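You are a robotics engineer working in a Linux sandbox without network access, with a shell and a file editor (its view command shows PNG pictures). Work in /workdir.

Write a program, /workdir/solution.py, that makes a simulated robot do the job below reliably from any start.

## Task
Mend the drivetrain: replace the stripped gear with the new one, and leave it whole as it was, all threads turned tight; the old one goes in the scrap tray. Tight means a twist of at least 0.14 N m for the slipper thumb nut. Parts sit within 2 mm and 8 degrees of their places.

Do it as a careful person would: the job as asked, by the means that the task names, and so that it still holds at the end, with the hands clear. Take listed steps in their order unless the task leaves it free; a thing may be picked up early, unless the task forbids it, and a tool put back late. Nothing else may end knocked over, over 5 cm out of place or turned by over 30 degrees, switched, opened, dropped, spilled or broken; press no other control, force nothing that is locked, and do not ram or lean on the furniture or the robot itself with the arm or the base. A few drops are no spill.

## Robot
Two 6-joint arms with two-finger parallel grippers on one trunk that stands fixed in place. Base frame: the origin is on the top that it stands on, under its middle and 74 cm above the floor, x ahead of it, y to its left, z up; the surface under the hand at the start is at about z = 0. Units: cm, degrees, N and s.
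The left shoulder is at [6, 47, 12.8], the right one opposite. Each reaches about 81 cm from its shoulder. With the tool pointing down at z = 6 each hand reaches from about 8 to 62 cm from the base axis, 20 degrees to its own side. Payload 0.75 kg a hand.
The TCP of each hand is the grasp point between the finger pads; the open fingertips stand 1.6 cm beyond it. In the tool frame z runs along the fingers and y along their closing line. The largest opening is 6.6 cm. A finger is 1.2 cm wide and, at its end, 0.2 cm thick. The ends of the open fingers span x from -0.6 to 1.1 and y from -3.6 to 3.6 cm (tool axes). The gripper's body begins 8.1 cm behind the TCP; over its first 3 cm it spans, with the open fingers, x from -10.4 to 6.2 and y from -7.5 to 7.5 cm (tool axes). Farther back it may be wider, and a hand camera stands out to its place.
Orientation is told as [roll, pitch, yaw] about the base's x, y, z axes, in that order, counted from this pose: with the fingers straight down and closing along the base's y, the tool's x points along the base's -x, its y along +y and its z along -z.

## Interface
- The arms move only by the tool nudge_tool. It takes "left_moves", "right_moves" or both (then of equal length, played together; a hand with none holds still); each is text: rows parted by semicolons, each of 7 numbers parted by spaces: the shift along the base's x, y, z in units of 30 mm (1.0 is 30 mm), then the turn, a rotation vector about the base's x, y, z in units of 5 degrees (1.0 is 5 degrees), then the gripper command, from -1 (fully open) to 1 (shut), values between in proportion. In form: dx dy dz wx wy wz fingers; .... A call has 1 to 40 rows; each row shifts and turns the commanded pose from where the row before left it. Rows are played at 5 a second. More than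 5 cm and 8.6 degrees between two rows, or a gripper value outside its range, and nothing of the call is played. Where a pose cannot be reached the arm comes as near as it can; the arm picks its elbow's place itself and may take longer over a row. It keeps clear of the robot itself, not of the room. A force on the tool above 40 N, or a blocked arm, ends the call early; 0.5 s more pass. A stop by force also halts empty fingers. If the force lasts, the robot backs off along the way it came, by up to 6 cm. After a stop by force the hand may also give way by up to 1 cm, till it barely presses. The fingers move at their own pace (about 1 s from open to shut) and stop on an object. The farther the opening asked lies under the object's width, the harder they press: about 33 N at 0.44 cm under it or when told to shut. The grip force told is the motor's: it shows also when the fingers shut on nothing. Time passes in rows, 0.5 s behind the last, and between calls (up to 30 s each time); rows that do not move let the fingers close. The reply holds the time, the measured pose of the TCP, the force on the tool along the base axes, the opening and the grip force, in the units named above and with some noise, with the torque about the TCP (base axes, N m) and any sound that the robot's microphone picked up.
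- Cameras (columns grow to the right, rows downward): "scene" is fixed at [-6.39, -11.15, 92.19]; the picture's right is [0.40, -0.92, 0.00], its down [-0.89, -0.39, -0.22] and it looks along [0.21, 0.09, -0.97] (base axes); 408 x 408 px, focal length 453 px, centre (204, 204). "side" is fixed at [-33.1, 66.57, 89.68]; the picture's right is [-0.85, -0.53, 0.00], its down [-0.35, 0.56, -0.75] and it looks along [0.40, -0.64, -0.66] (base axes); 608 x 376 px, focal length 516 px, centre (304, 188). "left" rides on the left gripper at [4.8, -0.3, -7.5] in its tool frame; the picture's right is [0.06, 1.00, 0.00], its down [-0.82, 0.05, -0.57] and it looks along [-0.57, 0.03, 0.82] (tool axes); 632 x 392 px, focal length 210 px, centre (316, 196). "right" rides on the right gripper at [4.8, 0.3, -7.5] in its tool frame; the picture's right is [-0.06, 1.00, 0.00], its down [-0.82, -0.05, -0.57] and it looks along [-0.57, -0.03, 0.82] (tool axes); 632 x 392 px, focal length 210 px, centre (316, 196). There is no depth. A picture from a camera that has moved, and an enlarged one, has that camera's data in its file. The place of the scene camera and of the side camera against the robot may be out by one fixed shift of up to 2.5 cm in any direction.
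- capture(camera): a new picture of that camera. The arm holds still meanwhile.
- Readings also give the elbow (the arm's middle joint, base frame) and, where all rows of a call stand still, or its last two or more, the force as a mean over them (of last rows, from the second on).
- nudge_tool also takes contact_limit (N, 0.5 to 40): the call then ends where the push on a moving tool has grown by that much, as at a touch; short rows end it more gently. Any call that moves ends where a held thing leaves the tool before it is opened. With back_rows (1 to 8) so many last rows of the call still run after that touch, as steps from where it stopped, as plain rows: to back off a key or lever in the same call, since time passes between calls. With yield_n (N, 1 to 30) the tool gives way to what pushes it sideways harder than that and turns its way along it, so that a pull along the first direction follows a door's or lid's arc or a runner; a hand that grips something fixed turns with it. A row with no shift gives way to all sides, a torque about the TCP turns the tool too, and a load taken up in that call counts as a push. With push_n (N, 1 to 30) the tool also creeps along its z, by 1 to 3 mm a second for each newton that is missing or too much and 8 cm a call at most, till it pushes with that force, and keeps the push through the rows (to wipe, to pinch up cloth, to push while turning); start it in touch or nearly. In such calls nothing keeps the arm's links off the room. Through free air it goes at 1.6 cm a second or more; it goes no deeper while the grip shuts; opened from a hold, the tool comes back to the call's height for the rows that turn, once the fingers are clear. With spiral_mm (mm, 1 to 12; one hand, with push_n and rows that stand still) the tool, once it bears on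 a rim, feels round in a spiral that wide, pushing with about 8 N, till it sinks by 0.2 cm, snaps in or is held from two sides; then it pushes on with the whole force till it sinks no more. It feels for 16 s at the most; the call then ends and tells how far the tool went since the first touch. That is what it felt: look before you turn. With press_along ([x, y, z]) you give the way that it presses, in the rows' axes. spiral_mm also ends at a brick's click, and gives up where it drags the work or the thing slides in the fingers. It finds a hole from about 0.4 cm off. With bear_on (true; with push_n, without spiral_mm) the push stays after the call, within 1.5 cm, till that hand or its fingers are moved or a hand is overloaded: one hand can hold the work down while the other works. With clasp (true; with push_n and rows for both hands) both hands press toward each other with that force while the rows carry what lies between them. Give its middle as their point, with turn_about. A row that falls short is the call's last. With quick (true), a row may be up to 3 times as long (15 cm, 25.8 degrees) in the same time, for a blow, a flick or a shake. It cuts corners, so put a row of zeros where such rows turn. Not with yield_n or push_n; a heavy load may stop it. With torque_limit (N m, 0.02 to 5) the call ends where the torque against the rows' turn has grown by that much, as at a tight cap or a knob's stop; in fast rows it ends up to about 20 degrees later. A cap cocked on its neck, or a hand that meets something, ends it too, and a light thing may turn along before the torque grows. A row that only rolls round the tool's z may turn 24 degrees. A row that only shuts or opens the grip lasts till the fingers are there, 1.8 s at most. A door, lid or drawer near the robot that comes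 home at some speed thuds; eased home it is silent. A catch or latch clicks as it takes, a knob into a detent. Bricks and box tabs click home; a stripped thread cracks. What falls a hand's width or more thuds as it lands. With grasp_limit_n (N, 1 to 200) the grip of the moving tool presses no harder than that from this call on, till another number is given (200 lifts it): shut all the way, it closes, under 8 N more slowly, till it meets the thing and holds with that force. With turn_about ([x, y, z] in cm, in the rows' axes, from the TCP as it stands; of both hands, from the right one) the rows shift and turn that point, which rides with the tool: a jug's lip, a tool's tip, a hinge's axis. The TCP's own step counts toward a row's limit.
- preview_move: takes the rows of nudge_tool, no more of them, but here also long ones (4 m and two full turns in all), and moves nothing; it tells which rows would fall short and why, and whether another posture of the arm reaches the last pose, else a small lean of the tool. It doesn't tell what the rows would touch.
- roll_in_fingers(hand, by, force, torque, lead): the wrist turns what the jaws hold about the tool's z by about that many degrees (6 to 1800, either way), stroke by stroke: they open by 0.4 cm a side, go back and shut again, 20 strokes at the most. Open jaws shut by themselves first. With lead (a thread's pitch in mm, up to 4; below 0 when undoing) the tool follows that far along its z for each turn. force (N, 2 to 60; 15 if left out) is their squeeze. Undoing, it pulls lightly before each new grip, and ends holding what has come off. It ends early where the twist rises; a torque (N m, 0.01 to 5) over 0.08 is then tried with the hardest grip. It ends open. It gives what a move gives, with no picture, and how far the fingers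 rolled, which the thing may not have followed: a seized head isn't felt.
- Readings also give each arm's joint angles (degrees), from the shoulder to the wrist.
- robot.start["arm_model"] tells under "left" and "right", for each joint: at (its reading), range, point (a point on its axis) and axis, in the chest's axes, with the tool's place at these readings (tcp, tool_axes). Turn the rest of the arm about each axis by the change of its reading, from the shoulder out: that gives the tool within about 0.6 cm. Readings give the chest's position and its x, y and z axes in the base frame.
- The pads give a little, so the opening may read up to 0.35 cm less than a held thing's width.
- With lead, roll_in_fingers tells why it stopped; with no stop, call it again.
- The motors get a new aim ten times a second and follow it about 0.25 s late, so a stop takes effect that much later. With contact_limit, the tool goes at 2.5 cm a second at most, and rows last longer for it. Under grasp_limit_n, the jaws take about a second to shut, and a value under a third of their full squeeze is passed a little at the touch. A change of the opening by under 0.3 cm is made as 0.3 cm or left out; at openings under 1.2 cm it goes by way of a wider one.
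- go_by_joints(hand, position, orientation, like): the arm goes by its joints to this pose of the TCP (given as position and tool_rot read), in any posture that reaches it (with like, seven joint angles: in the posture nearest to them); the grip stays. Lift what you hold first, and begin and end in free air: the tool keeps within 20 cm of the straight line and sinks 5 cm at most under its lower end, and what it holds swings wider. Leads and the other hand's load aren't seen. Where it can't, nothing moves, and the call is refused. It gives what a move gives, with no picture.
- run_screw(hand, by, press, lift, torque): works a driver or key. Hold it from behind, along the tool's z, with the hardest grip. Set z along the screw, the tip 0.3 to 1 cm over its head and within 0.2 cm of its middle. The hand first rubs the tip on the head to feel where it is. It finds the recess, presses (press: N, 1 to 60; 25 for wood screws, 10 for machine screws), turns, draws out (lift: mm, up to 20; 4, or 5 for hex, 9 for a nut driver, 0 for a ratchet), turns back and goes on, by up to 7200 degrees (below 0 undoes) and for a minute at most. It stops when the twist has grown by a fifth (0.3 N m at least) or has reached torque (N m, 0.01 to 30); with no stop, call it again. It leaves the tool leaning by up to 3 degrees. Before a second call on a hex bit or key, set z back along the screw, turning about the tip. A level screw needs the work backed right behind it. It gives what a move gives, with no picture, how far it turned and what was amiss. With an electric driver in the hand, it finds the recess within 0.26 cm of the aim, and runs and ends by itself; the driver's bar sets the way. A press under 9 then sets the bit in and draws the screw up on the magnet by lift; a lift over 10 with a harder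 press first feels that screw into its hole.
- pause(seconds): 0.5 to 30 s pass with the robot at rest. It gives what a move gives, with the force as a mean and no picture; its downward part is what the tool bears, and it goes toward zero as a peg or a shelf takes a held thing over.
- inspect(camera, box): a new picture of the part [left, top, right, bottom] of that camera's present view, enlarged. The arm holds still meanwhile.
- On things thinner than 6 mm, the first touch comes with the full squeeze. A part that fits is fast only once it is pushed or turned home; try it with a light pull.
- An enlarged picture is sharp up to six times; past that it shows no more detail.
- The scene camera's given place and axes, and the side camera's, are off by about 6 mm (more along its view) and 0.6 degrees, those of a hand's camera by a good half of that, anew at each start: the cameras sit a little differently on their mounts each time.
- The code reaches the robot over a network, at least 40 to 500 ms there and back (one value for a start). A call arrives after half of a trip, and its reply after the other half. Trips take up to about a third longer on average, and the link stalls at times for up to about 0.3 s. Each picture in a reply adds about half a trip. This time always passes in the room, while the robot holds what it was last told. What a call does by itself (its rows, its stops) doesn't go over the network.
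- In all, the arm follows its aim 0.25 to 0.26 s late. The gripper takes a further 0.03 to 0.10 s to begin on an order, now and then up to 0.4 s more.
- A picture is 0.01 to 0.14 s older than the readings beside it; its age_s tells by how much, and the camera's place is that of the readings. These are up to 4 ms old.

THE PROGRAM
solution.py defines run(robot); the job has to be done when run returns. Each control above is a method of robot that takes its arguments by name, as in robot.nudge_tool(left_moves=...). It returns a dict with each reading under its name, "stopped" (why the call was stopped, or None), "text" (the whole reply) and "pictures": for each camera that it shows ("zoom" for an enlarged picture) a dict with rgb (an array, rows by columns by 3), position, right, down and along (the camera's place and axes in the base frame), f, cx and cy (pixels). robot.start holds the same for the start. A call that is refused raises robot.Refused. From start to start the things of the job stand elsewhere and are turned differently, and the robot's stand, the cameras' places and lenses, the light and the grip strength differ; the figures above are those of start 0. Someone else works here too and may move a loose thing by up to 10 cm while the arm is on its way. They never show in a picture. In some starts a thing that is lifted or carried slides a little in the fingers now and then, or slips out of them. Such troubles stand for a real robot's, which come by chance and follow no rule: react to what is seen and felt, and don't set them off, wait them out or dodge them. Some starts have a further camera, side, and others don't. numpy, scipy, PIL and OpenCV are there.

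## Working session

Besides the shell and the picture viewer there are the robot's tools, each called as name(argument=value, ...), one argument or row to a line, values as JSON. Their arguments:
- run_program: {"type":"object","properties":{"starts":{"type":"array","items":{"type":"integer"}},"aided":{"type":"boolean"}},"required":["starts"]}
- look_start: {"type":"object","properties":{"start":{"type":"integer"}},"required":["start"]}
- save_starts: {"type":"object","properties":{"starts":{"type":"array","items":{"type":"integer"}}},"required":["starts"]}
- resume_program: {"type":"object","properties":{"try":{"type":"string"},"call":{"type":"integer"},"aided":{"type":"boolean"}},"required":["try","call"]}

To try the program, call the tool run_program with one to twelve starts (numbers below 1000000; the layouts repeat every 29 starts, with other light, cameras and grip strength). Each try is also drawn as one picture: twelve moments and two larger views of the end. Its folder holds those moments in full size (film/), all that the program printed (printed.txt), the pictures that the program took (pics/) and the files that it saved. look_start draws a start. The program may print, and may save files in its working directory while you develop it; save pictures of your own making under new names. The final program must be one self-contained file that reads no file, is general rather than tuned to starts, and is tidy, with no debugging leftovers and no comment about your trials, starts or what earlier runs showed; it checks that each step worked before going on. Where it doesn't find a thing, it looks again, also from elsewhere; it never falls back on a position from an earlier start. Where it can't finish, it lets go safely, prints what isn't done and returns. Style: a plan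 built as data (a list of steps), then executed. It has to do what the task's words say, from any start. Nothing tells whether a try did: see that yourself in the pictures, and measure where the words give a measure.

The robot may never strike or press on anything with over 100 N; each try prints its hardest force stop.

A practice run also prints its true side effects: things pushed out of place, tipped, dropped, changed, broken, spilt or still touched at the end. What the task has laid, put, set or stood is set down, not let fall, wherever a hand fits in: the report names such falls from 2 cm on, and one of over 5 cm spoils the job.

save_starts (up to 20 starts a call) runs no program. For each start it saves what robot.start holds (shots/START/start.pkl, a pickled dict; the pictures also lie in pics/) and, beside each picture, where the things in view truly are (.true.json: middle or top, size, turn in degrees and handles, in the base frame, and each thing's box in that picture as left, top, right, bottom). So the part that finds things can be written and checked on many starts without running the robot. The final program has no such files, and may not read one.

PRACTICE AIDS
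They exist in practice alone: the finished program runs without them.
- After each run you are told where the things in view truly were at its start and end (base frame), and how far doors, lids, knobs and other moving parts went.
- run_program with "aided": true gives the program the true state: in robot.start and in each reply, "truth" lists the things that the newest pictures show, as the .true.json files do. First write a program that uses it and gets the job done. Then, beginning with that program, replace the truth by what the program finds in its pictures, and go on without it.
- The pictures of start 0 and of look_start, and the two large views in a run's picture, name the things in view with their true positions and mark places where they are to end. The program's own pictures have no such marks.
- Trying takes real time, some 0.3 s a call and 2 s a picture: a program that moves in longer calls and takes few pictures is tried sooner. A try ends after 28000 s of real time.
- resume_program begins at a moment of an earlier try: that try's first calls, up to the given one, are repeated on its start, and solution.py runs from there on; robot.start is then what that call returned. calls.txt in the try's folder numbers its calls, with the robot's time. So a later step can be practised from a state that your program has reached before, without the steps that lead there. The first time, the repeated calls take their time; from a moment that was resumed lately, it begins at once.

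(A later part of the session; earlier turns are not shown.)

run_program(
  starts=[3000,3001,3002,3003,3004,3005,3006,3007,3008,3009,3010,3011],
)

```text
start 3000: the program ran to its end; ended at 1158 s after 718 calls; force stops 0; side effects: none; picture: runs/041_start3000/film.png
truly, at the start (base frame, cm): motor unit middle [20.3, -1.7, 4.5], turned -83.0 degrees; new gear middle [15.3, 23.0, 1.9], turned -86.0 degrees; slipper thumb nut middle [20.2, -0.1, 9.2], turned -83.0 degrees; stripped gear middle [20.2, -0.1, 8.0], turned -83.0 degrees; scrap top [17.0, -23.7, 0.4], turned -92.0 degrees; leaflet middle [43.6, -1.3, 13.3], turned -80.0 degrees; scrap tray middle [17.0, -23.7, 1.4], turned -92.0 degrees; spares board middle [12.8, 22.9, 1.0], turned -86.0 degrees; blue phase lead middle [40.4, 41.7, 1.0]; orange phase lead middle [40.3, -45.9, 1.0]; second lead board middle [42.8, -45.9, 0.4], turned -90.0 degrees; orange bullet plug middle [49.5, -43.7, 1.3], turned -90.0 degrees; first lead board middle [42.8, 46.2, 0.4], turned -90.0 degrees; orange bullet plug middle [49.5, -48.1, 1.3], turned -90.0 degrees; yellow phase lead middle [40.3, 50.7, 1.0]
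truly, at the end (base frame, cm): motor unit middle [20.3, -2.0, 4.5], turned -83.0 degrees; new gear middle [20.1, -0.4, 8.0], turned -16.0 degrees; slipper thumb nut middle [20.1, -0.4, 9.2], turned -24.0 degrees; stripped gear middle [16.7, -23.8, 0.9], turned -18.0 degrees; scrap top [17.0, -23.5, 0.4], turned -93.0 degrees; scrap tray middle [17.0, -23.5, 1.4], turned -93.0 degrees; spares board middle [12.8, 22.9, 1.0], turned -86.0 degrees; blue phase lead middle [40.4, 41.7, 1.0]; orange phase lead middle [40.3, -45.9, 1.0]; second lead board middle [42.8, -45.9, 0.4], turned -90.0 degrees; first lead board middle [42.8, 46.2, 0.4], turned -90.0 degrees; yellow phase lead middle [40.3, 50.7, 1.0]; blue bullet plug middle [49.5, 39.5, 1.3], turned -90.0 degrees; orange bullet plug middle [49.5, -43.7, 1.3], turned -90.0 degrees; blue bullet plug middle [49.5, 43.9, 1.3], turned -90.0 degrees; orange bullet plug middle [49.5, -48.1, 1.3], turned -90.0 degrees
Done: find where the cameras sit on the hands.
Done: find the motor unit and the scrap tray.
Done: unscrew the thumb nut.
Done: set the nut aside.
Done: lift the stripped gear off.
Done: put the stripped gear in the scrap tray.
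Done: fit the new gear.
Done: start the nut on its thread.
Done: turn the nut tight.
Done: take the hands clear.

start 3001: the program ran to its end; ended at 769 s after 510 calls; force stops 0; side effects: none; picture: runs/041_start3001/film.png
truly, at the start (base frame, cm): motor unit middle [21.6, -1.9, 4.5], turned -77.0 degrees; new gear middle [17.6, 18.8, 1.9], turned -117.0 degrees; slipper thumb nut middle [21.2, -0.3, 9.2], turned -77.0 degrees; stripped gear middle [21.2, -0.3, 8.0], turned -77.0 degrees; scrap top [16.8, -25.1, 0.4], turned -105.0 degrees; leaflet middle [43.8, -4.0, 13.3], turned -96.0 degrees; spares board middle [15.4, 19.9, 1.0], turned -117.0 degrees; scrap tray middle [16.8, -25.1, 1.4], turned -105.0 degrees; blue phase lead middle [40.4, 41.7, 1.0]; blue bullet plug middle [49.5, 39.5, 1.3], turned -90.0 degrees; orange phase lead middle [40.4, -45.9, 1.0]; second lead board middle [42.8, -45.9, 0.4], turned -90.0 degrees; orange bullet plug middle [49.6, -43.7, 1.3], turned -90.0 degrees; blue bullet plug middle [49.5, 43.9, 1.3], turned -90.0 degrees; first lead board middle [42.8, 46.2, 0.4], turned -90.0 degrees; orange bullet plug middle [49.6, -48.1, 1.3], turned -90.0 degrees
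truly, at the end (base frame, cm): motor unit middle [21.6, -1.9, 4.5], turned -77.0 degrees; new gear middle [21.2, -0.3, 8.0], turned -78.0 degrees; slipper thumb nut middle [21.2, -0.4, 9.2], turned 6.0 degrees; stripped gear middle [16.3, -25.6, 0.9], turned -24.0 degrees; scrap top [16.6, -25.7, 0.4], turned -105.0 degrees; scrap tray middle [16.6, -25.7, 1.4], turned -105.0 degrees; spares board middle [15.3, 20.0, 1.0], turned -117.0 degrees; blue phase lead middle [40.4, 41.7, 1.0]; orange phase lead middle [40.4, -45.9, 1.0]; second lead board middle [42.8, -45.9, 0.4], turned -90.0 degrees; first lead board middle [42.8, 46.2, 0.4], turned -90.0 degrees; yellow phase lead middle [40.3, 50.7, 1.0]; blue bullet plug middle [49.5, 39.5, 1.3], turned -90.0 degrees; orange bullet plug middle [49.6, -43.7, 1.3], turned -90.0 degrees; blue bullet plug middle [49.5, 43.9, 1.3], turned -90.0 degrees; orange bullet plug middle [49.6, -48.1, 1.3], turned -90.0 degrees
Done: find where the cameras sit on the hands.
Done: find the motor unit and the scrap tray.
Done: unscrew the thumb nut.
Done: set the nut aside.
Done: lift the stripped gear off.
Done: put the stripped gear in the scrap tray.
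Done: fit the new gear.
Done: start the nut on its thread.
Done: turn the nut tight.
Done: take the hands clear.

start 3002: the program ran to its end; ended at 847 s after 598 calls; force stops 0; side effects: none; picture: runs/041_start3002/film.png
truly, at the start (base frame, cm): motor unit middle [11.7, -4.4, 4.5], turned -87.0 degrees; new gear middle [11.0, 16.1, 1.9], turned -79.0 degrees; slipper thumb nut middle [11.6, -2.8, 9.2], turned -87.0 degrees; stripped gear middle [11.6, -2.8, 8.0], turned -87.0 degrees; scrap top [10.8, -25.8, 0.4], turned -118.0 degrees; yellow bullet plug middle [44.5, 47.9, 1.3], turned -90.0 degrees; yellow bullet plug middle [44.5, 43.5, 1.3], turned -90.0 degrees; yellow phase lead middle [35.3, 45.7, 1.0]; first lead board middle [37.8, 41.2, 0.4], turned -90.0 degrees; blue bullet plug middle [44.5, 38.9, 1.3], turned -90.0 degrees; blue phase lead middle [35.4, 36.7, 1.0]; blue bullet plug middle [44.5, 34.5, 1.3], turned -90.0 degrees; leaflet middle [36.4, -8.6, 13.3], turned -80.0 degrees; orange phase lead middle [35.3, -50.9, 1.0]; second lead board middle [37.8, -50.9, 0.4], turned -90.0 degrees; scrap tray middle [10.8, -25.8, 1.4], turned -118.0 degrees
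truly, at the end (base frame, cm): motor unit middle [11.8, -4.5, 4.5], turned -88.0 degrees; new gear middle [11.7, -2.9, 8.0], turned -28.0 degrees; slipper thumb nut middle [11.7, -2.9, 9.2], turned -55.0 degrees; stripped gear middle [9.5, -25.8, 0.9], turned -48.0 degrees; scrap top [10.7, -26.3, 0.4], turned -118.0 degrees; scrap tray middle [10.7, -26.3, 1.4], turned -118.0 degrees; blue phase lead middle [35.4, 36.7, 1.0]; yellow phase lead middle [35.3, 45.7, 1.0]; first lead board middle [37.8, 41.2, 0.4], turned -90.0 degrees; spares board middle [8.5, 15.6, 1.0], turned -79.0 degrees; leaflet middle [36.4, -8.6, 13.3], turned -80.0 degrees; blue bullet plug middle [44.5, 34.5, 1.3], turned -90.0 degrees; blue bullet plug middle [44.5, 38.9, 1.3], turned -90.0 degrees; orange phase lead middle [35.3, -50.9, 1.0]; yellow bullet plug middle [44.5, 43.5, 1.3], turned -90.0 degrees; second lead board middle [37.8, -50.9, 0.4], turned -90.0 degrees
Done: find where the cameras sit on the hands.
Done: find the motor unit and the scrap tray.
Done: unscrew the thumb nut.
Done: set the nut aside.
Done: lift the stripped gear off.
Done: put the stripped gear in the scrap tray.
Done: fit the new gear.
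Done: start the nut on its thread.
Done: turn the nut tight.
Done: take the hands clear.

start 3003: the program ran to its end; ended at 923 s after 649 calls; force stops 1, the hardest at 40 N; side effects: none; picture: runs/041_start3003/film.png
truly, at the start (base frame, cm): motor unit middle [22.8, -1.6, 4.5], turned -87.0 degrees; new gear middle [18.1, 22.4, 1.9], turned -106.0 degrees; slipper thumb nut middle [22.7, 0.0, 9.2], turned -87.0 degrees; stripped gear middle [22.7, 0.0, 8.0], turned -87.0 degrees; scrap top [13.0, -23.5, 0.4], turned -84.0 degrees; leaflet middle [42.6, 0.6, 13.3], turned -85.0 degrees; scrap tray middle [13.0, -23.5, 1.4], turned -84.0 degrees; spares board middle [15.7, 23.1, 1.0], turned -106.0 degrees; blue phase lead middle [40.4, 41.7, 1.0]; orange phase lead middle [40.3, -45.9, 1.0]; blue bullet plug middle [49.5, 39.5, 1.3], turned -90.0 degrees; second lead board middle [42.8, -45.9, 0.4], turned -90.0 degrees; orange bullet plug middle [49.5, -43.7, 1.3], turned -90.0 degrees; first lead board middle [42.8, 46.2, 0.4], turned -90.0 degrees; blue bullet plug middle [49.5, 43.9, 1.3], turned -90.0 degrees; orange bullet plug middle [49.5, -48.1, 1.3], turned -90.0 degrees
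truly, at the end (base frame, cm): motor unit middle [22.7, -1.9, 4.5], turned -86.0 degrees; new gear middle [22.6, -0.3, 8.0], turned -85.0 degrees; slipper thumb nut middle [22.6, -0.3, 9.2], turned -71.0 degrees; stripped gear middle [12.3, -23.2, 0.9], turned -27.0 degrees; scrap top [13.0, -23.5, 0.4], turned -84.0 degrees; spares board middle [15.7, 23.1, 1.0], turned -106.0 degrees; scrap tray middle [13.0, -23.5, 1.4], turned -84.0 degrees; blue phase lead middle [40.4, 41.7, 1.0]; orange phase lead middle [40.3, -45.9, 1.0]; second lead board middle [42.8, -45.9, 0.4], turned -90.0 degrees; first lead board middle [42.8, 46.2, 0.4], turned -90.0 degrees; yellow phase lead middle [40.3, 50.7, 1.0]; orange bullet plug middle [49.5, -43.7, 1.3], turned -90.0 degrees; blue bullet plug middle [49.5, 39.5, 1.3], turned -90.0 degrees; blue bullet plug middle [49.5, 43.9, 1.3], turned -90.0 degrees; orange bullet plug middle [49.5, -48.1, 1.3], turned -90.0 degrees
Done: find where the cameras sit on the hands.
Done: find the motor unit and the scrap tray.
Done: unscrew the thumb nut.
Done: set the nut aside.
Done: lift the stripped gear off.
Trying to put the stripped gear in the scrap tray: the scrap tray is not found in the same place from close by.
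Done: put the stripped gear in the scrap tray.
Done: fit the new gear.
Done: start the nut on its thread.
Done: turn the nut tight.
Done: take the hands clear.

start 3004: the program ran to its end; ended at 760 s after 573 calls; force stops 0; side effects: none; picture: runs/041_start3004/film.png
truly, at the start (base frame, cm): motor unit middle [18.0, 0.8, 4.5], turned -89.0 degrees; new gear middle [17.3, 23.0, 1.9], turned -72.0 degrees; slipper thumb nut middle [18.0, 2.4, 9.2], turned -89.0 degrees; stripped gear middle [18.0, 2.4, 8.0], turned -89.0 degrees; scrap top [15.8, -19.8, 0.4], turned -94.0 degrees; leaflet middle [39.7, -2.0, 13.3], turned -84.0 degrees; scrap tray middle [15.8, -19.8, 1.4], turned -94.0 degrees; spares board middle [14.9, 22.3, 1.0], turned -72.0 degrees; blue phase lead middle [40.4, 41.7, 1.0]; orange phase lead middle [40.4, -45.9, 1.0]; orange bullet plug middle [49.6, -43.7, 1.3], turned -90.0 degrees; second lead board middle [42.8, -45.9, 0.4], turned -90.0 degrees; first lead board middle [42.8, 46.2, 0.4], turned -90.0 degrees; orange bullet plug middle [49.6, -48.1, 1.3], turned -90.0 degrees; yellow phase lead middle [40.3, 50.7, 1.0]
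truly, at the end (base frame, cm): motor unit middle [18.0, 0.8, 4.5], turned -89.0 degrees; new gear middle [18.0, 2.5, 8.0], turned -29.0 degrees; slipper thumb nut middle [18.0, 2.4, 9.2], turned -40.0 degrees; stripped gear middle [14.8, -19.9, 0.9], turned -55.0 degrees; scrap top [15.5, -20.3, 0.4], turned -94.0 degrees; spares board middle [14.9, 22.3, 1.0], turned -71.0 degrees; scrap tray middle [15.5, -20.3, 1.4], turned -94.0 degrees; blue phase lead middle [40.4, 41.7, 1.0]; orange phase lead middle [40.4, -45.9, 1.0]; second lead board middle [42.8, -45.9, 0.4], turned -90.0 degrees; first lead board middle [42.8, 46.2, 0.4], turned -90.0 degrees; yellow phase lead middle [40.3, 50.7, 1.0]; orange bullet plug middle [49.6, -43.7, 1.3], turned -90.0 degrees; blue bullet plug middle [49.5, 39.5, 1.3], turned -90.0 degrees; blue bullet plug middle [49.5, 43.9, 1.3], turned -90.0 degrees; leaflet middle [39.7, -2.0, 13.3], turned -84.0 degrees
Done: find where the cameras sit on the hands.
Done: find the motor unit and the scrap tray.
Done: unscrew the thumb nut.
Done: set the nut aside.
Done: lift the stripped gear off.
Done: put the stripped gear in the scrap tray.
Done: fit the new gear.
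Done: start the nut on its thread.
Done: turn the nut tight.
Done: take the hands clear.

start 3005: the program ran to its end; ended at 822 s after 520 calls; force stops 0; side effects: none; picture: runs/041_start3005/film.png
truly, at the start (base frame, cm): motor unit middle [18.2, -1.2, 4.5], turned -117.0 degrees; new gear middle [17.7, 23.0, 1.9], turned -84.0 degrees; slipper thumb nut middle [19.0, 0.2, 9.2], turned -117.0 degrees; stripped gear middle [19.0, 0.2, 8.0], turned -117.0 degrees; scrap top [17.0, -24.7, 0.4], turned -75.0 degrees; leaflet middle [41.7, -0.9, 13.3], turned -88.0 degrees; spares board middle [15.2, 22.7, 1.0], turned -84.0 degrees; scrap tray middle [17.0, -24.7, 1.4], turned -75.0 degrees; blue phase lead middle [40.4, 41.7, 1.0]; blue bullet plug middle [49.5, 39.5, 1.3], turned -90.0 degrees; blue bullet plug middle [49.5, 43.9, 1.3], turned -90.0 degrees; first lead board middle [42.8, 46.2, 0.4], turned -90.0 degrees
truly, at the end (base frame, cm): motor unit middle [18.2, -1.2, 4.5], turned -117.0 degrees; new gear middle [19.0, 0.2, 8.0], turned -57.0 degrees; slipper thumb nut middle [19.0, 0.2, 9.2], turned -28.0 degrees; stripped gear middle [16.8, -25.1, 0.9], turned 167.0 degrees; scrap top [16.9, -25.1, 0.4], turned -75.0 degrees; scrap tray middle [16.9, -25.1, 1.4], turned -75.0 degrees; spares board middle [15.2, 22.7, 1.0], turned -84.0 degrees; blue phase lead middle [40.4, 41.7, 1.0]; orange phase lead middle [40.3, -45.9, 1.0]; first lead board middle [42.8, 46.2, 0.4], turned -90.0 degrees; yellow phase lead middle [40.3, 50.7, 1.0]; second lead board middle [42.8, -45.9, 0.4], turned -90.0 degrees; blue bullet plug middle [49.5, 39.5, 1.3], turned -90.0 degrees; blue bullet plug middle [49.5, 43.9,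 1.3], turned -90.0 degrees; orange bullet plug middle [49.5, -43.7, 1.3], turned -90.0 degrees; yellow bullet plug middle [49.5, 48.5, 1.3], turned -90.0 degrees
Done: find where the cameras sit on the hands.
Done: find the motor unit and the scrap tray.
Done: unscrew the thumb nut.
Done: set the nut aside.
Done: lift the stripped gear off.
Done: put the stripped gear in the scrap tray.
Done: fit the new gear.
Done: start the nut on its thread.
Done: turn the nut tight.
Done: take the hands clear.

start 3006: the program ran to its end; ended at 837 s after 631 calls; force stops 0; side effects: none; picture: runs/041_start3006/film.png
truly, at the start (base frame, cm): motor unit middle [20.4, 1.1, 4.5], turned -77.0 degrees; new gear middle [17.3, 22.4, 1.9], turned -107.0 degrees; slipper thumb nut middle [20.0, 2.6, 9.2], turned -77.0 degrees; stripped gear middle [20.0, 2.6, 8.0], turned -77.0 degrees; scrap top [14.9, -20.0, 0.4], turned -92.0 degrees; leaflet middle [44.3, -2.8, 13.3], turned -82.0 degrees; spares board middle [14.9, 23.1, 1.0], turned -107.0 degrees; scrap tray middle [14.9, -20.0, 1.4], turned -92.0 degrees; blue phase lead middle [40.4, 41.7, 1.0]; blue bullet plug middle [49.5, 39.5, 1.3], turned -90.0 degrees; first lead board middle [42.8, 46.2, 0.4], turned -90.0 degrees; yellow phase lead middle [40.3, 50.7, 1.0]; orange phase lead middle [40.4, -45.9, 1.0]; orange bullet plug middle [49.6, -43.7, 1.3], turned -90.0 degrees; second lead board middle [42.8, -45.9, 0.4], turned -90.0 degrees
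truly, at the end (base frame, cm): motor unit middle [20.3, 1.0, 4.5], turned -77.0 degrees; new gear middle [20.0, 2.6, 8.0], turned -77.0 degrees; slipper thumb nut middle [20.0, 2.6, 9.2], turned 1.0 degrees; stripped gear middle [14.6, -20.1, 0.9], turned -46.0 degrees; scrap top [14.8, -20.1, 0.4], turned -92.0 degrees; spares board middle [14.9, 23.1, 1.0], turned -107.0 degrees; scrap tray middle [14.8, -20.1, 1.4], turned -92.0 degrees; blue phase lead middle [40.4, 41.7, 1.0]; orange phase lead middle [40.4, -45.9, 1.0]; second lead board middle [42.8, -45.9, 0.4], turned -90.0 degrees; first lead board middle [42.8, 46.2, 0.4], turned -90.0 degrees; orange bullet plug middle [49.6, -43.7, 1.3], turned -90.0 degrees; orange bullet plug middle [49.6, -48.1, 1.3], turned -90.0 degrees; leaflet middle [44.3, -2.8, 13.3], turned -82.0 degrees
Done: find where the cameras sit on the hands.
Done: find the motor unit and the scrap tray.
Done: unscrew the thumb nut.
Done: set the nut aside.
Done: lift the stripped gear off.
Done: put the stripped gear in the scrap tray.
Done: fit the new gear.
Done: start the nut on its thread.
Done: turn the nut tight.
Done: take the hands clear.

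start 3007: the program ran to its end; ended at 751 s after 500 calls; force stops 0; side effects: none; picture: runs/041_start3007/film.png
truly, at the start (base frame, cm): motor unit middle [16.8, -1.9, 4.5], turned -102.0 degrees; new gear middle [18.0, 19.6, 1.9], turned -88.0 degrees; slipper thumb nut middle [17.2, -0.3, 9.2], turned -102.0 degrees; stripped gear middle [17.2, -0.3, 8.0], turned -102.0 degrees; scrap top [16.0, -23.9, 0.4], turned -95.0 degrees; leaflet middle [40.1, -1.3, 13.3], turned -88.0 degrees; spares board middle [15.5, 19.5, 1.0], turned -88.0 degrees; scrap tray middle [16.0, -23.9, 1.4], turned -95.0 degrees; blue phase lead middle [40.4, 41.7, 1.0]; orange phase lead middle [40.4, -45.9, 1.0]; second lead board middle [42.8, -45.9, 0.4], turned -90.0 degrees; blue bullet plug middle [49.5, 43.9, 1.3], turned -90.0 degrees; first lead board middle [42.8, 46.2, 0.4], turned -90.0 degrees; orange bullet plug middle [49.6, -43.7, 1.3], turned -90.0 degrees; yellow phase lead middle [40.3, 50.7, 1.0]; orange bullet plug middle [49.6, -48.1, 1.3], turned -90.0 degrees
truly, at the end (base frame, cm): motor unit middle [16.8, -1.9, 4.5], turned -102.0 degrees; new gear middle [17.2, -0.4, 8.0], turned -43.0 degrees; slipper thumb nut middle [17.2, -0.4, 9.2], turned -56.0 degrees; stripped gear middle [15.6, -23.9, 0.9], turned -51.0 degrees; scrap top [16.0, -23.5, 0.4], turned -95.0 degrees; scrap tray middle [16.0, -23.5, 1.4], turned -95.0 degrees; spares board middle [15.4, 19.6, 1.0], turned -88.0 degrees; blue phase lead middle [40.4, 41.7, 1.0]; orange phase lead middle [40.4, -45.9, 1.0]; first lead board middle [42.8, 46.2, 0.4], turned -90.0 degrees; second lead board middle [42.8, -45.9, 0.4], turned -90.0 degrees; blue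 bullet plug middle [49.5, 39.5, 1.3], turned -90.0 degrees; orange bullet plug middle [49.6, -43.7, 1.3], turned -90.0 degrees; leaflet middle [40.1, -1.3, 13.3], turned -88.0 degrees; orange bullet plug middle [49.6, -48.1, 1.3], turned -90.0 degrees
Done: find where the cameras sit on the hands.
Done: find the motor unit and the scrap tray.
Done: unscrew the thumb nut.
Done: set the nut aside.
Done: lift the stripped gear off.
Done: put the stripped gear in the scrap tray.
Done: fit the new gear.
Done: start the nut on its thread.
Done: turn the nut tight.
Done: take the hands clear.

start 3008: the program ran to its end; ended at 876 s after 566 calls; force stops 0; side effects: none; picture: runs/041_start3008/film.png
truly, at the start (base frame, cm): motor unit middle [14.2, -1.4, 4.5], turned -69.0 degrees; new gear middle [13.2, 22.6, 1.9], turned -108.0 degrees; slipper thumb nut middle [13.7, 0.1, 9.2], turned -69.0 degrees; stripped gear middle [13.7, 0.1, 8.0], turned -69.0 degrees; scrap top [9.8, -25.2, 0.4], turned -87.0 degrees; leaflet middle [37.4, -4.8, 13.3], turned -90.0 degrees; spares board middle [10.8, 23.3, 1.0], turned -108.0 degrees; scrap tray middle [9.8, -25.2, 1.4], turned -87.0 degrees; blue bullet plug middle [44.5, 39.5, 1.3], turned -90.0 degrees; blue phase lead middle [35.4, 41.7, 1.0]; orange phase lead middle [35.4, -45.9, 1.0]; second lead board middle [37.8, -45.9, 0.4], turned -90.0 degrees; blue bullet plug middle [44.5, 43.9, 1.3], turned -90.0 degrees; first lead board middle [37.8, 46.2, 0.4], turned -90.0 degrees; orange bullet plug middle [44.6, -48.1, 1.3], turned -90.0 degrees; yellow bullet plug middle [44.5, 48.5, 1.3], turned -90.0 degrees
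truly, at the end (base frame, cm): motor unit middle [14.2, -1.7, 4.5], turned -69.0 degrees; new gear middle [13.6, -0.2, 8.0], turned -69.0 degrees; slipper thumb nut middle [13.6, -0.2, 9.2], turned -20.0 degrees; stripped gear middle [9.2, -25.6, 0.9], turned -31.0 degrees; scrap top [9.8, -25.4, 0.4], turned -87.0 degrees; scrap tray middle [9.8, -25.4, 1.4], turned -87.0 degrees; spares board middle [10.8, 23.3, 1.0], turned -108.0 degrees; blue phase lead middle [35.4, 41.7, 1.0]; orange phase lead middle [35.4, -45.9, 1.0]; second lead board middle [37.8, -45.9, 0.4], turned -90.0 degrees; first lead board middle [37.8, 46.2, 0.4], turned -90.0 degrees; yellow phase lead middle [35.3, 50.7, 1.0]; blue bullet plug middle [44.5, 39.5, 1.3], turned -90.0 degrees; orange bullet plug middle [44.6, -43.7, 1.3], turned -90.0 degrees; blue bullet plug middle [44.5, 43.9, 1.3], turned -90.0 degrees; leaflet middle [37.4, -4.8, 13.3], turned -90.0 degrees
Done: find where the cameras sit on the hands.
Done: find the motor unit and the scrap tray.
Done: unscrew the thumb nut.
Done: set the nut aside.
Done: lift the stripped gear off.
Done: put the stripped gear in the scrap tray.
Done: fit the new gear.
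Done: start the nut on its thread.
Done: turn the nut tight.
Done: take the hands clear.

start 3009: the program ran to its end; ended at 837 s after 505 calls; force stops 0; side effects: none; picture: runs/041_start3009/film.png
truly, at the start (base frame, cm): motor unit middle [18.1, -2.5, 4.5], turned -134.0 degrees; new gear middle [16.9, 19.1, 1.9], turned -104.0 degrees; slipper thumb nut middle [19.3, -1.4, 9.2], turned -134.0 degrees; stripped gear middle [19.3, -1.4, 8.0], turned -134.0 degrees; scrap top [16.2, -26.4, 0.4], turned -67.0 degrees; leaflet middle [39.9, -2.8, 13.3], turned -91.0 degrees; scrap tray middle [16.2, -26.4, 1.4], turned -67.0 degrees; orange phase lead middle [40.3, -45.9, 1.0]; spares board middle [14.5, 19.8, 1.0], turned -104.0 degrees; second lead board middle [42.8, -45.9, 0.4], turned -90.0 degrees; orange bullet plug middle [49.5, -43.7, 1.3], turned -90.0 degrees; orange bullet plug middle [49.5, -48.1, 1.3], turned -90.0 degrees; blue phase lead middle [40.4, 41.7, 1.0]; blue bullet plug middle [49.5, 39.5, 1.3], turned -90.0 degrees
truly, at the end (base frame, cm): motor unit middle [18.2, -2.5, 4.5], turned -134.0 degrees; new gear middle [19.2, -1.4, 8.0], turned -74.0 degrees; slipper thumb nut middle [19.3, -1.4, 9.2], turned -155.0 degrees; stripped gear middle [15.8, -26.5, 0.9], turned 163.0 degrees; scrap top [16.2, -26.4, 0.4], turned -67.0 degrees; scrap tray middle [16.2, -26.4, 1.4], turned -67.0 degrees; spares board middle [14.5, 19.8, 1.0], turned -104.0 degrees; blue phase lead middle [40.4, 41.7, 1.0]; orange phase lead middle [40.3, -45.9, 1.0]; first lead board middle [42.8, 46.2, 0.4], turned -90.0 degrees; second lead board middle [42.8, -45.9, 0.4], turned -90.0 degrees; yellow phase lead middle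 [40.3, 50.7, 1.0]; blue bullet plug middle [49.5, 39.5, 1.3], turned -90.0 degrees; blue bullet plug middle [49.5, 43.9, 1.3], turned -90.0 degrees; orange bullet plug middle [49.5, -43.7, 1.3], turned -90.0 degrees; leaflet middle [39.9, -2.8, 13.3], turned -91.0 degrees
Done: find where the cameras sit on the hands.
Done: find the motor unit and the scrap tray.
Done: unscrew the thumb nut.
Done: set the nut aside.
Done: lift the stripped gear off.
Done: put the stripped gear in the scrap tray.
Done: fit the new gear.
Done: start the nut on its thread.
Done: turn the nut tight.
Done: take the hands clear.

start 3010: the program ran to its end; ended at 30 s after 20 calls; force stops 0; side effects: none; picture: runs/041_start3010/film.png
truly, at the start (base frame, cm): motor unit middle [19.8, -1.2, 4.5], turned -126.0 degrees; new gear middle [14.9, 21.3, 1.9], turned -86.0 degrees; slipper thumb nut middle [20.7, 0.1, 9.2], turned -126.0 degrees; stripped gear middle [20.7, 0.1, 8.0], turned -126.0 degrees; scrap top [16.2, -25.0, 0.4], turned -100.0 degrees; leaflet middle [43.7, -0.3, 13.3], turned -96.0 degrees; scrap tray middle [16.2, -25.0, 1.4], turned -100.0 degrees; spares board middle [12.4, 21.1, 1.0], turned -86.0 degrees; blue phase lead middle [40.4, 41.7, 1.0]; blue bullet plug middle [49.5, 39.5, 1.3], turned -90.0 degrees; orange phase lead middle [40.3, -45.9, 1.0]; second lead board middle [42.8, -45.9, 0.4], turned -90.0 degrees; blue bullet plug middle [49.5, 43.9, 1.3], turned -90.0 degrees; first lead board middle [42.8, 46.2, 0.4], turned -90.0 degrees
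truly, at the end (base frame, cm): motor unit middle [19.8, -1.2, 4.5], turned -126.0 degrees; new gear middle [14.9, 21.3, 1.9], turned -86.0 degrees; slipper thumb nut middle [20.7, 0.1, 9.2], turned -126.0 degrees; stripped gear middle [20.7, 0.1, 8.0], turned -126.0 degrees; scrap top [16.2, -25.0, 0.4], turned -100.0 degrees; scrap tray middle [16.2, -25.0, 1.4], turned -100.0 degrees; spares board middle [12.4, 21.1, 1.0], turned -86.0 degrees; blue phase lead middle [40.4, 41.7, 1.0]; orange phase lead middle [40.3, -45.9, 1.0]; second lead board middle [42.8, -45.9, 0.4], turned -90.0 degrees; first lead board middle [42.8, 46.2, 0.4], turned -90.0 degrees; yellow phase lead middle [40.3, 50.7, 1.0]; blue bullet plug middle [49.5, 39.5, 1.3], turned -90.0 degrees; orange bullet plug middle [49.5, -43.7, 1.3], turned -90.0 degrees; blue bullet plug middle [49.5, 43.9, 1.3], turned -90.0 degrees; orange bullet plug middle [49.5, -48.1, 1.3], turned -90.0 degrees
Trying to find where the cameras sit on the hands: the check did not bear it out.
Trying to find where the cameras sit on the hands: the check did not bear it out.
Trying to find where the cameras sit on the hands: the check did not bear it out.
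Trying to find where the cameras sit on the hands: the check did not bear it out.
Not done: find where the cameras sit on the hands; find the motor unit and the scrap tray; unscrew the thumb nut; set the nut aside; lift the stripped gear off; put the stripped gear in the scrap tray; fit the new gear; start the nut on its thread; turn the nut tight; take the hands clear.

start 3011: the program ran to its end; ended at 830 s after 588 calls; force stops 2, the hardest at 49 N; side effects: none; picture: runs/041_start3011/film.png
truly, at the start (base frame, cm): motor unit middle [19.3, 0.6, 4.5], turned -127.0 degrees; new gear middle [16.0, 19.3, 1.9], turned -89.0 degrees; slipper thumb nut middle [20.2, 1.8, 9.2], turned -127.0 degrees; stripped gear middle [20.2, 1.8, 8.0], turned -127.0 degrees; scrap top [12.3, -25.7, 0.4], turned -121.0 degrees; leaflet middle [44.3, 0.8, 13.3], turned -88.0 degrees; spares board middle [13.5, 19.3, 1.0], turned -89.0 degrees; scrap tray middle [12.3, -25.7, 1.4], turned -121.0 degrees; blue phase lead middle [40.4, 41.7, 1.0]; first lead board middle [42.8, 46.2, 0.4], turned -90.0 degrees; blue bullet plug middle [49.5, 43.9, 1.3], turned -90.0 degrees; yellow phase lead middle [40.3, 50.7, 1.0]; yellow bullet plug middle [49.5, 48.5, 1.3], turned -90.0 degrees
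truly, at the end (base frame, cm): motor unit middle [19.3, 0.4, 4.5], turned -127.0 degrees; new gear middle [20.3, 1.7, 8.0], turned -67.0 degrees; slipper thumb nut middle [20.3, 1.7, 9.2], turned -138.0 degrees; stripped gear middle [12.1, -26.1, 0.9], turned 152.0 degrees; scrap top [12.2, -25.9, 0.4], turned -121.0 degrees; scrap tray middle [12.2, -25.9, 1.4], turned -121.0 degrees; spares board middle [13.4, 19.3, 1.0], turned -89.0 degrees; blue phase lead middle [40.4, 41.7, 1.0]; orange phase lead middle [40.4, -45.9, 1.0]; second lead board middle [42.8, -45.9, 0.4], turned -90.0 degrees; first lead board middle [42.8, 46.2, 0.4], turned -90.0 degrees; yellow phase lead middle [40.3, 50.7, 1.0]; blue bullet plug middle [49.5, 39.5, 1.3], turned -90.0 degrees; orange bullet plug middle [49.6, -43.7, 1.3], turned -90.0 degrees; blue bullet plug middle [49.5, 43.9, 1.3], turned -90.0 degrees; orange bullet plug middle [49.6, -48.1, 1.3], turned -90.0 degrees
Done: find where the cameras sit on the hands.
Done: find the motor unit and the scrap tray.
Done: unscrew the thumb nut.
Done: set the nut aside.
Done: lift the stripped gear off.
Done: put the stripped gear in the scrap tray.
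Done: fit the new gear.
Done: start the nut on its thread.
Done: turn the nut tight.
Done: take the hands clear.
```

```bash
cd /workdir; ls runs | tail -15; ls runs/041_start3010 runs/041_start3010/pics; cat runs/041_start3010/printed.txt; grep -n "def fit_fingertips" -A75 src/30_vision.py
```

```text
040_start2002
040_start2007
040_start2013
041_start3000
041_start3001
041_start3002
041_start3003
041_start3004
041_start3005
041_start3006
041_start3007
041_start3008
041_start3009
041_start3010
041_start3011
runs/041_start3010:
calls.txt
film
film.png
pics
printed.txt
solution.py

runs/041_start3010/pics:
000_left.json
000_left.png
000_right.json
000_right.png
000_scene.json
000_scene.png
000_side.json
000_side.png
002_left.json
002_left.png
005_left.json
005_left.png
007_right.json
007_right.png
010_right.json
010_right.png
012_left.json
012_left.png
015_left.json
015_left.png
017_left.json
017_left.png
020_left.json
020_left.png
022_left.json
022_left.png
025_left.json
025_left.png
Trying to find where the cameras sit on the hands: the check did not bear it out.
Trying to find where the cameras sit on the hands: the check did not bear it out.
Trying to find where the cameras sit on the hands: the check did not bear it out.
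Trying to find where the cameras sit on the hands: the check did not bear it out.
Not done: find where the cameras sit on the hands; find the motor unit and the scrap tray; unscrew the thumb nut; set the nut aside; lift the stripped gear off; put the stripped gear in the scrap tray; fit the new gear; start the nut on its thread; turn the nut tight; take the hands clear.
138:def fit_fingertips(view):
139-    """The tool's pose and the share of the open fingers' outline met, in a view given in tool axes."""
140-    points, tangents = [], []
141-    for side in (1, -1):
142-        for (a, b), ends in zip(FINGER_EDGES * [1, side, 1], ((0, 0.9), (0.15, 0.85), (0.05, 1))):
143-            points.append(a + np.linspace(*ends, 14)[:, None] * (b - a))
144-            tangents.append(np.tile(side * (b - a) / norm(b - a), (14, 1)))
145-    points, tangents = np.vstack(points), np.vstack(tangents)
146-    outward = np.cross(points - view.camera[:3, 3], tangents)
147-    pixels, along, across = image_normals(view, points, tangents, outward)
148-    steps = np.arange(-0.9, 0.91, 0.06)
149-    shifts = np.stack(np.meshgrid(steps, steps, np.arange(-1.4, 1.41, 0.2)), -1).reshape(-1, 3) @ view.camera[:3, :3].T
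150-    pixels = view.project(points + shifts[:, None])
151-    outside, inside = (np.log(view.sample(pixels + way * across)[..., 0] + 10) for way in (1.5, -1.5))
152-    frame = pose(place=shifts[np.clip(outside - inside, 0, 0.4).mean(1).argmax()])
153-    doubt = (1, 1, 1, 0.1, 0.1, 0.1)
154-    for reach in (4, 3, 2):
155-        pixels, along, across = image_normals(view, apply(frame, points), tangents, outward)
156-        edges, met = find_edges(view, pixels, along, across, DARK, reach)
157-        if met.sum() < 8:
158-            return Fit(np.eye(4), 0.0, 0)
159-        frame, miss = solve_pose(view, frame, points[met], edges[met], across[met], np.eye(4), doubt, 0.6)
160-    return Fit(frame, float((abs(miss) < 0.8).sum() / len(points)), int(met.sum()))
161-
162-
```

```bash
cd /workdir; cat src/40_hand.py
```

```text
# -------------------------------------------------------------------------------------------- hands

JOINTS = [0, 1, 3, 4, 5, 6]  # the moving ones among the seven that are told
DEAD_BAND = np.array([0.15, 0.7, 0.4, 0.12, 0.08, 0.1])  # how far friction lets each trail its command
LEAST_STEP = np.array([0.2, 0.1, 0.3, 0.03, 0.03, 0.4])  # smaller errors are left to other joints
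EASY_RANGE = np.array([(-74, 74), (-60, 60), (55, 150), (-90, 90), (30, 105), (-165, 165)])  # clear of all stops
LEEWAY = np.array([2, 10, 15, 20, 10, 8])  # how far each joint may still go beyond its easy range
OPEN, SHUT = -1.0, 1.0
ROW_UNITS = np.array([3.0, 3.0, 3.0, 5.0, 5.0, 5.0])

Load = namedtuple("Load", "thing seat")  # what a hand holds, and its pose in tool axes


class Hand:
    """One arm with its gripper and camera.  Its poses are the readings, with their tilt put right."""

    def __init__(self, robot, side):
        self.robot, self.side, self.sign = robot, side, 1 if side == "left" else -1
        self.model = robot.start["arm_model"][side]
        self.grip, self.load, self.camera_seated = OPEN, None, False
        self.trail = np.zeros(6)  # how far each joint stands behind its command
        self.slant = np.eye(3)  # the readings' tilt error, in axes that swing with the first joint
        self.drift = np.zeros(3)  # how far the readings wander in each degree of a twist on the spot
        self.read(robot.start)
        self.pictures = [robot.start["pictures"][side]]
        self.mount = self.told_mount = inv(self.told) @ told_camera(self.pictures[0])

    def read(self, reply):
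        self.reply = reply
        turned = Rotation.from_euler("xyz", reply[self.side + "_tool_rot"], degrees=True).as_matrix()
        self.told = pose(turned @ DOWN, reply[self.side + "_position"])
        self.joints = np.array(reply[self.side + "_joint angles"], float)[JOINTS]
        self.gap = float(reply[self.side + "_finger_gap"])
        self.swing = turn([0, 0, -self.sign * self.joints[0]])
        return reply

    @property
    def tilt(self):
        return self.swing @ self.slant @ self.swing.T

    @property
    def pose(self):
        return pose(self.tilt @ self.told[:3, :3], self.told[:3, 3])

    @property
    def place(self):
        return apply(self.pose, PINCH)

    @property
    def yaw(self):
        return yaw_of(self.pose)

    @property
    def lean(self):
        """The lean at which the load is upright; with no load, the present one."""
        return float(np.degrees(np.arcsin(self.load.seat[0, 2] if self.load else self.pose[2, 0])))

    @property
    def holding(self):
        return self.load is not None and self.gap > self.load.thing.width - 0.7

    def forward(self, joints):
        """The tool's pose at these joint angles, and its shift and turn for one degree of each."""
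        frame, axes = pose(place=self.reply["chest position"]), []
        for index, angle in zip(JOINTS, joints):
            axis, point = np.array(self.model["axis"][index]), np.array(self.model["point"][index])
            axes.append((frame[:3, :3] @ axis, apply(frame, point)))
            rotation = turn(axis * (angle - self.model["at"][index]))
            frame = frame @ pose(rotation, point - rotation @ point)
        tool = frame @ pose(np.transpose(self.model["tool_axes"]), self.model["tcp"])
        axes, points = np.swapaxes(axes, 0, 1)
        return tool, np.c_[np.radians(np.cross(axes, tool[:3, 3] - points)), axes].T

    def jacobian(self, joints):
        return self.forward(joints)[1]

    def room(self, goal):
        """How far the joints keep within their easy range in a pose: 0 at its edge, -1 with no leeway left."""
        goal, joints = pose(self.tilt.T @ goal[:3, :3], goal[:3, 3]), np.array([65.0, 20, 90, 0, 75, 65])
        for _ in range(15):
            tool, jacobian = self.forward(joints)
            step = np.linalg.lstsq(jacobian, difference(goal, tool), rcond=1e-3)[0]
            joints += step * min(1.0, 30 / max(abs(step).max(), 1e-9))
            if abs(step).max() < 0.5:
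                return float((np.minimum(joints - EASY_RANGE[:, 0], EASY_RANGE[:, 1] - joints) / LEEWAY).min())
        return -9.0

    def send(self, rows, **options):
        """Plays rows of a shift and a turn; gives the reason if they were cut short."""
        text = "; ".join(" ".join(f"{value:.5f}" for value in (*(row / ROW_UNITS), self.grip)) for row in rows)
        reply = self.read(self.robot.nudge_tool(**{self.side + "_moves": text}, **options))
        return reply["stopped"] or ("out of reach" if "out of reach" in reply["text"] else None)

    def play(self, motion, pace=2.0):
        """Plays a shift and turn in equal rows of at most pace cm."""
        count = int(np.clip(np.ceil(max(norm(motion[:3]) / pace, norm(motion[3:]) / 7.5)), 1, 40))
        return self.send([motion / count] * count)

    def take_up(self, motion):
        """The extra command, as a shift and turn, that takes up the dead bands before a motion."""
        jacobian = self.jacobian(self.joints)
        wanted = np.linalg.lstsq(jacobian, motion / norm(motion), rcond=1e-3)[0]
        trail = np.where(abs(wanted) > 0.03, np.sign(wanted) * DEAD_BAND, self.trail)
        extra, self.trail = jacobian @ (trail - self.trail), trail
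        return extra

    def twist(self, angle, dip=0.0):
        """Turns the hand about the upright through its pinch point, counter-clockwise as seen from above."""
        count = int(np.clip(np.ceil(abs(angle) / 8), 1, 39))
        turning = self.tilt.T @ UP * angle / count

        def heading():
            return np.r_[np.cross(self.told[:3, :3] @ PINCH, np.radians(turning)), turning]

        rows = [self.take_up(heading())] + [np.r_[(angle * self.drift - dip * UP) / count, turning]] * count
        stopped = self.send(rows, turn_about=list(self.told[:3, :3] @ PINCH))
        self.take_up(heading())
        return stopped

    def advance(self, motion, pace=2.0):
        """Moves by a shift and turn, taking up the dead band of each joint that has to reverse."""
        before = joints = self.joints
        for _ in range(8 if norm(motion[:3]) > 2 else 0):
            joints = joints + np.linalg.lstsq(self.jacobian(joints), motion / 8, rcond=1e-3)[0]
        jacobian = self.jacobian(joints)
        wanted = np.linalg.lstsq(jacobian, motion, rcond=1e-3)[0]
        extra = np.where(abs(wanted) > 0.02, np.sign(wanted) * DEAD_BAND - self.trail, 0)
        stopped = self.play(motion + jacobian @ extra, pace)
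        went = self.joints - before
        self.trail = np.clip(self.trail + wanted + extra - went, -DEAD_BAND, DEAD_BAND)
        self.trail = np.where((abs(went) > 0.25) & (went * wanted > 0), np.sign(wanted) * DEAD_BAND, self.trail)
        if stopped:
            self.trail[:] = 0
        return stopped

    def rise(self, height, pace=0.5):
        return self.advance(np.r_[height * UP, 0, 0, 0], pace)

    def sink(self, line, depth, relief, step=0.15):
        """Goes down the upright through a pose by small steps till the hand bears on something, and eases off."""
        start, lag = self.told[2, 3], 0.0
        for count in range(int(1.5 * depth / step)):
            before = self.told[2, 3]
            motion = self.trim(self.error_to(shifted(line, (before - step - line[2, 3]) * UP)))
            if self.advance(motion):
                return True
            lag = max(0.0, lag + (self.told[2, 3] - before - motion[2]) * bool(count) - 0.25 * step)
            if lag > 1.2 * step or start - self.told[2, 3] > depth:
                break
        self.play(np.r_[(lag + relief) * UP, 0, 0, 0])
        return lag > 1.2 * step

    def error_to(self, goal):
        return difference(pose(self.tilt.T @ goal[:3, :3], goal[:3, 3]), self.told)

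    def trim(self, error):
        """The part of a small error that is worth moving for, with the wrist making the finest steps."""
        jacobian = self.jacobian(self.joints)
        weights = np.array([1, 1, 0.4, 0.03, 0.03, 0.03])
        moving = np.ones(6, bool)
        for group in ([0, 2], [1, 5], [3, 4]):
            step = np.linalg.lstsq(jacobian * moving * weights[:, None], error * weights, rcond=1e-4)[0]
            moving[group] = abs(step[group]) > LEAST_STEP[group]
        return jacobian @ (step * moving)

    def go(self, goal, within=1.0, pace=2.5, tries=6):
        """Goes straight to a pose through free air, and corrects until it is that close or is held back."""
        stops, unmet = 0, np.zeros(3)
        for attempt in range(tries + 1):
            error = self.error_to(goal)
            if norm(error[:2]) < within and abs(error[2]) < max(within, 0.15) and norm(error[3:]) < 1 + 3 * within:
                return True
            if norm(unmet) > 0.8:
                self.play(np.r_[-unmet, 0, 0, 0])
                break
            if attempt < tries:
                fine = norm(error[:3]) < 0.8 and norm(error[3:]) < 2
                motion, before = self.trim(error) if fine else error, self.told[:3, 3]
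                stopped = self.advance(motion, pace)
                stops += bool(stopped)
                unmet = (unmet + motion[:3] - (self.told[:3, 3] - before)) * (fine and not stopped)
                if self.load and not self.holding:
                    raise Trouble(f"the {self.load.thing.name} has slipped from the fingers")
                if stops > 1:
                    raise Trouble(f"the {self.side} hand is held up: {stopped}")
        return False

    def set_gap(self, gap, **options):
        self.grip = float(np.clip(1 - 2 * gap / WIDEST, OPEN, SHUT))
        self.send([np.zeros(6)] * 2, **options)

    def blockers(self):
        finger = np.vstack([FINGER_EDGES.reshape(-1, 3), FINGER_ROOT]) - [0, (WIDEST - self.gap) / 2, 0]
        held = [cloud_of(self.load.thing.shape[0], self.pose @ self.load.seat, 1.1)] if self.load else []
        return [apply(self.pose, finger * [1, side, 1]) for side in (1, -1)] + held

    def look(self, at=None):
        """A new view: the whole picture, or one enlarged so that it just shows the given points."""
        whole = View(self.pictures[0], self.pose @ self.mount)
        size = np.array(whole.rgb.shape[1::-1])
        pixels = np.array([(0, 0), size]) if at is None else whole.project(at)
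        low, high = np.clip(pixels.min(0) - 10, 0, size), np.clip(pixels.max(0) + 10, 0, size)
        extent = size * np.clip(((high - low) / size).max(), 0.25, 1.0)
        low = np.clip((low + high - extent) / 2, 0, size - extent)
        if extent[0] < 0.9 * size[0]:
            box = [int(edge) for edge in (*low, *(low + extent))]
            picture = self.robot.inspect(camera=self.side, box=box)["pictures"]["zoom"]
        else:
            picture = self.robot.capture(camera=self.side)["pictures"][self.side]
        self.told = told_camera(picture) @ inv(self.told_mount)
        return View(picture, self.pose @ self.mount, self.blockers())

    def seat_camera(self):
        """Finds the camera's place on the hand from the open fingers, dark in all pictures so far."""
        self.pictures.append(self.robot.capture(camera=self.side)["pictures"][self.side])
        brightest = np.max([picture["rgb"] for picture in self.pictures], 0)
        fit = fit_fingertips(View(dict(self.pictures[0], rgb=brightest), self.mount))
        if fit.share > 0.8:
            self.mount, self.camera_seated = inv(fit.pose) @ self.mount, True

    def level_by(self, frame):
        """Puts the tilt right by a thing seen that truly stands upright; gives its corrected pose."""
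        rotation = levelling(frame)
        self.slant = self.swing.T @ rotation @ self.swing @ self.slant
        tcp = self.told[:3, 3]
        return pose(rotation, tcp - rotation @ tcp) @ frame
```

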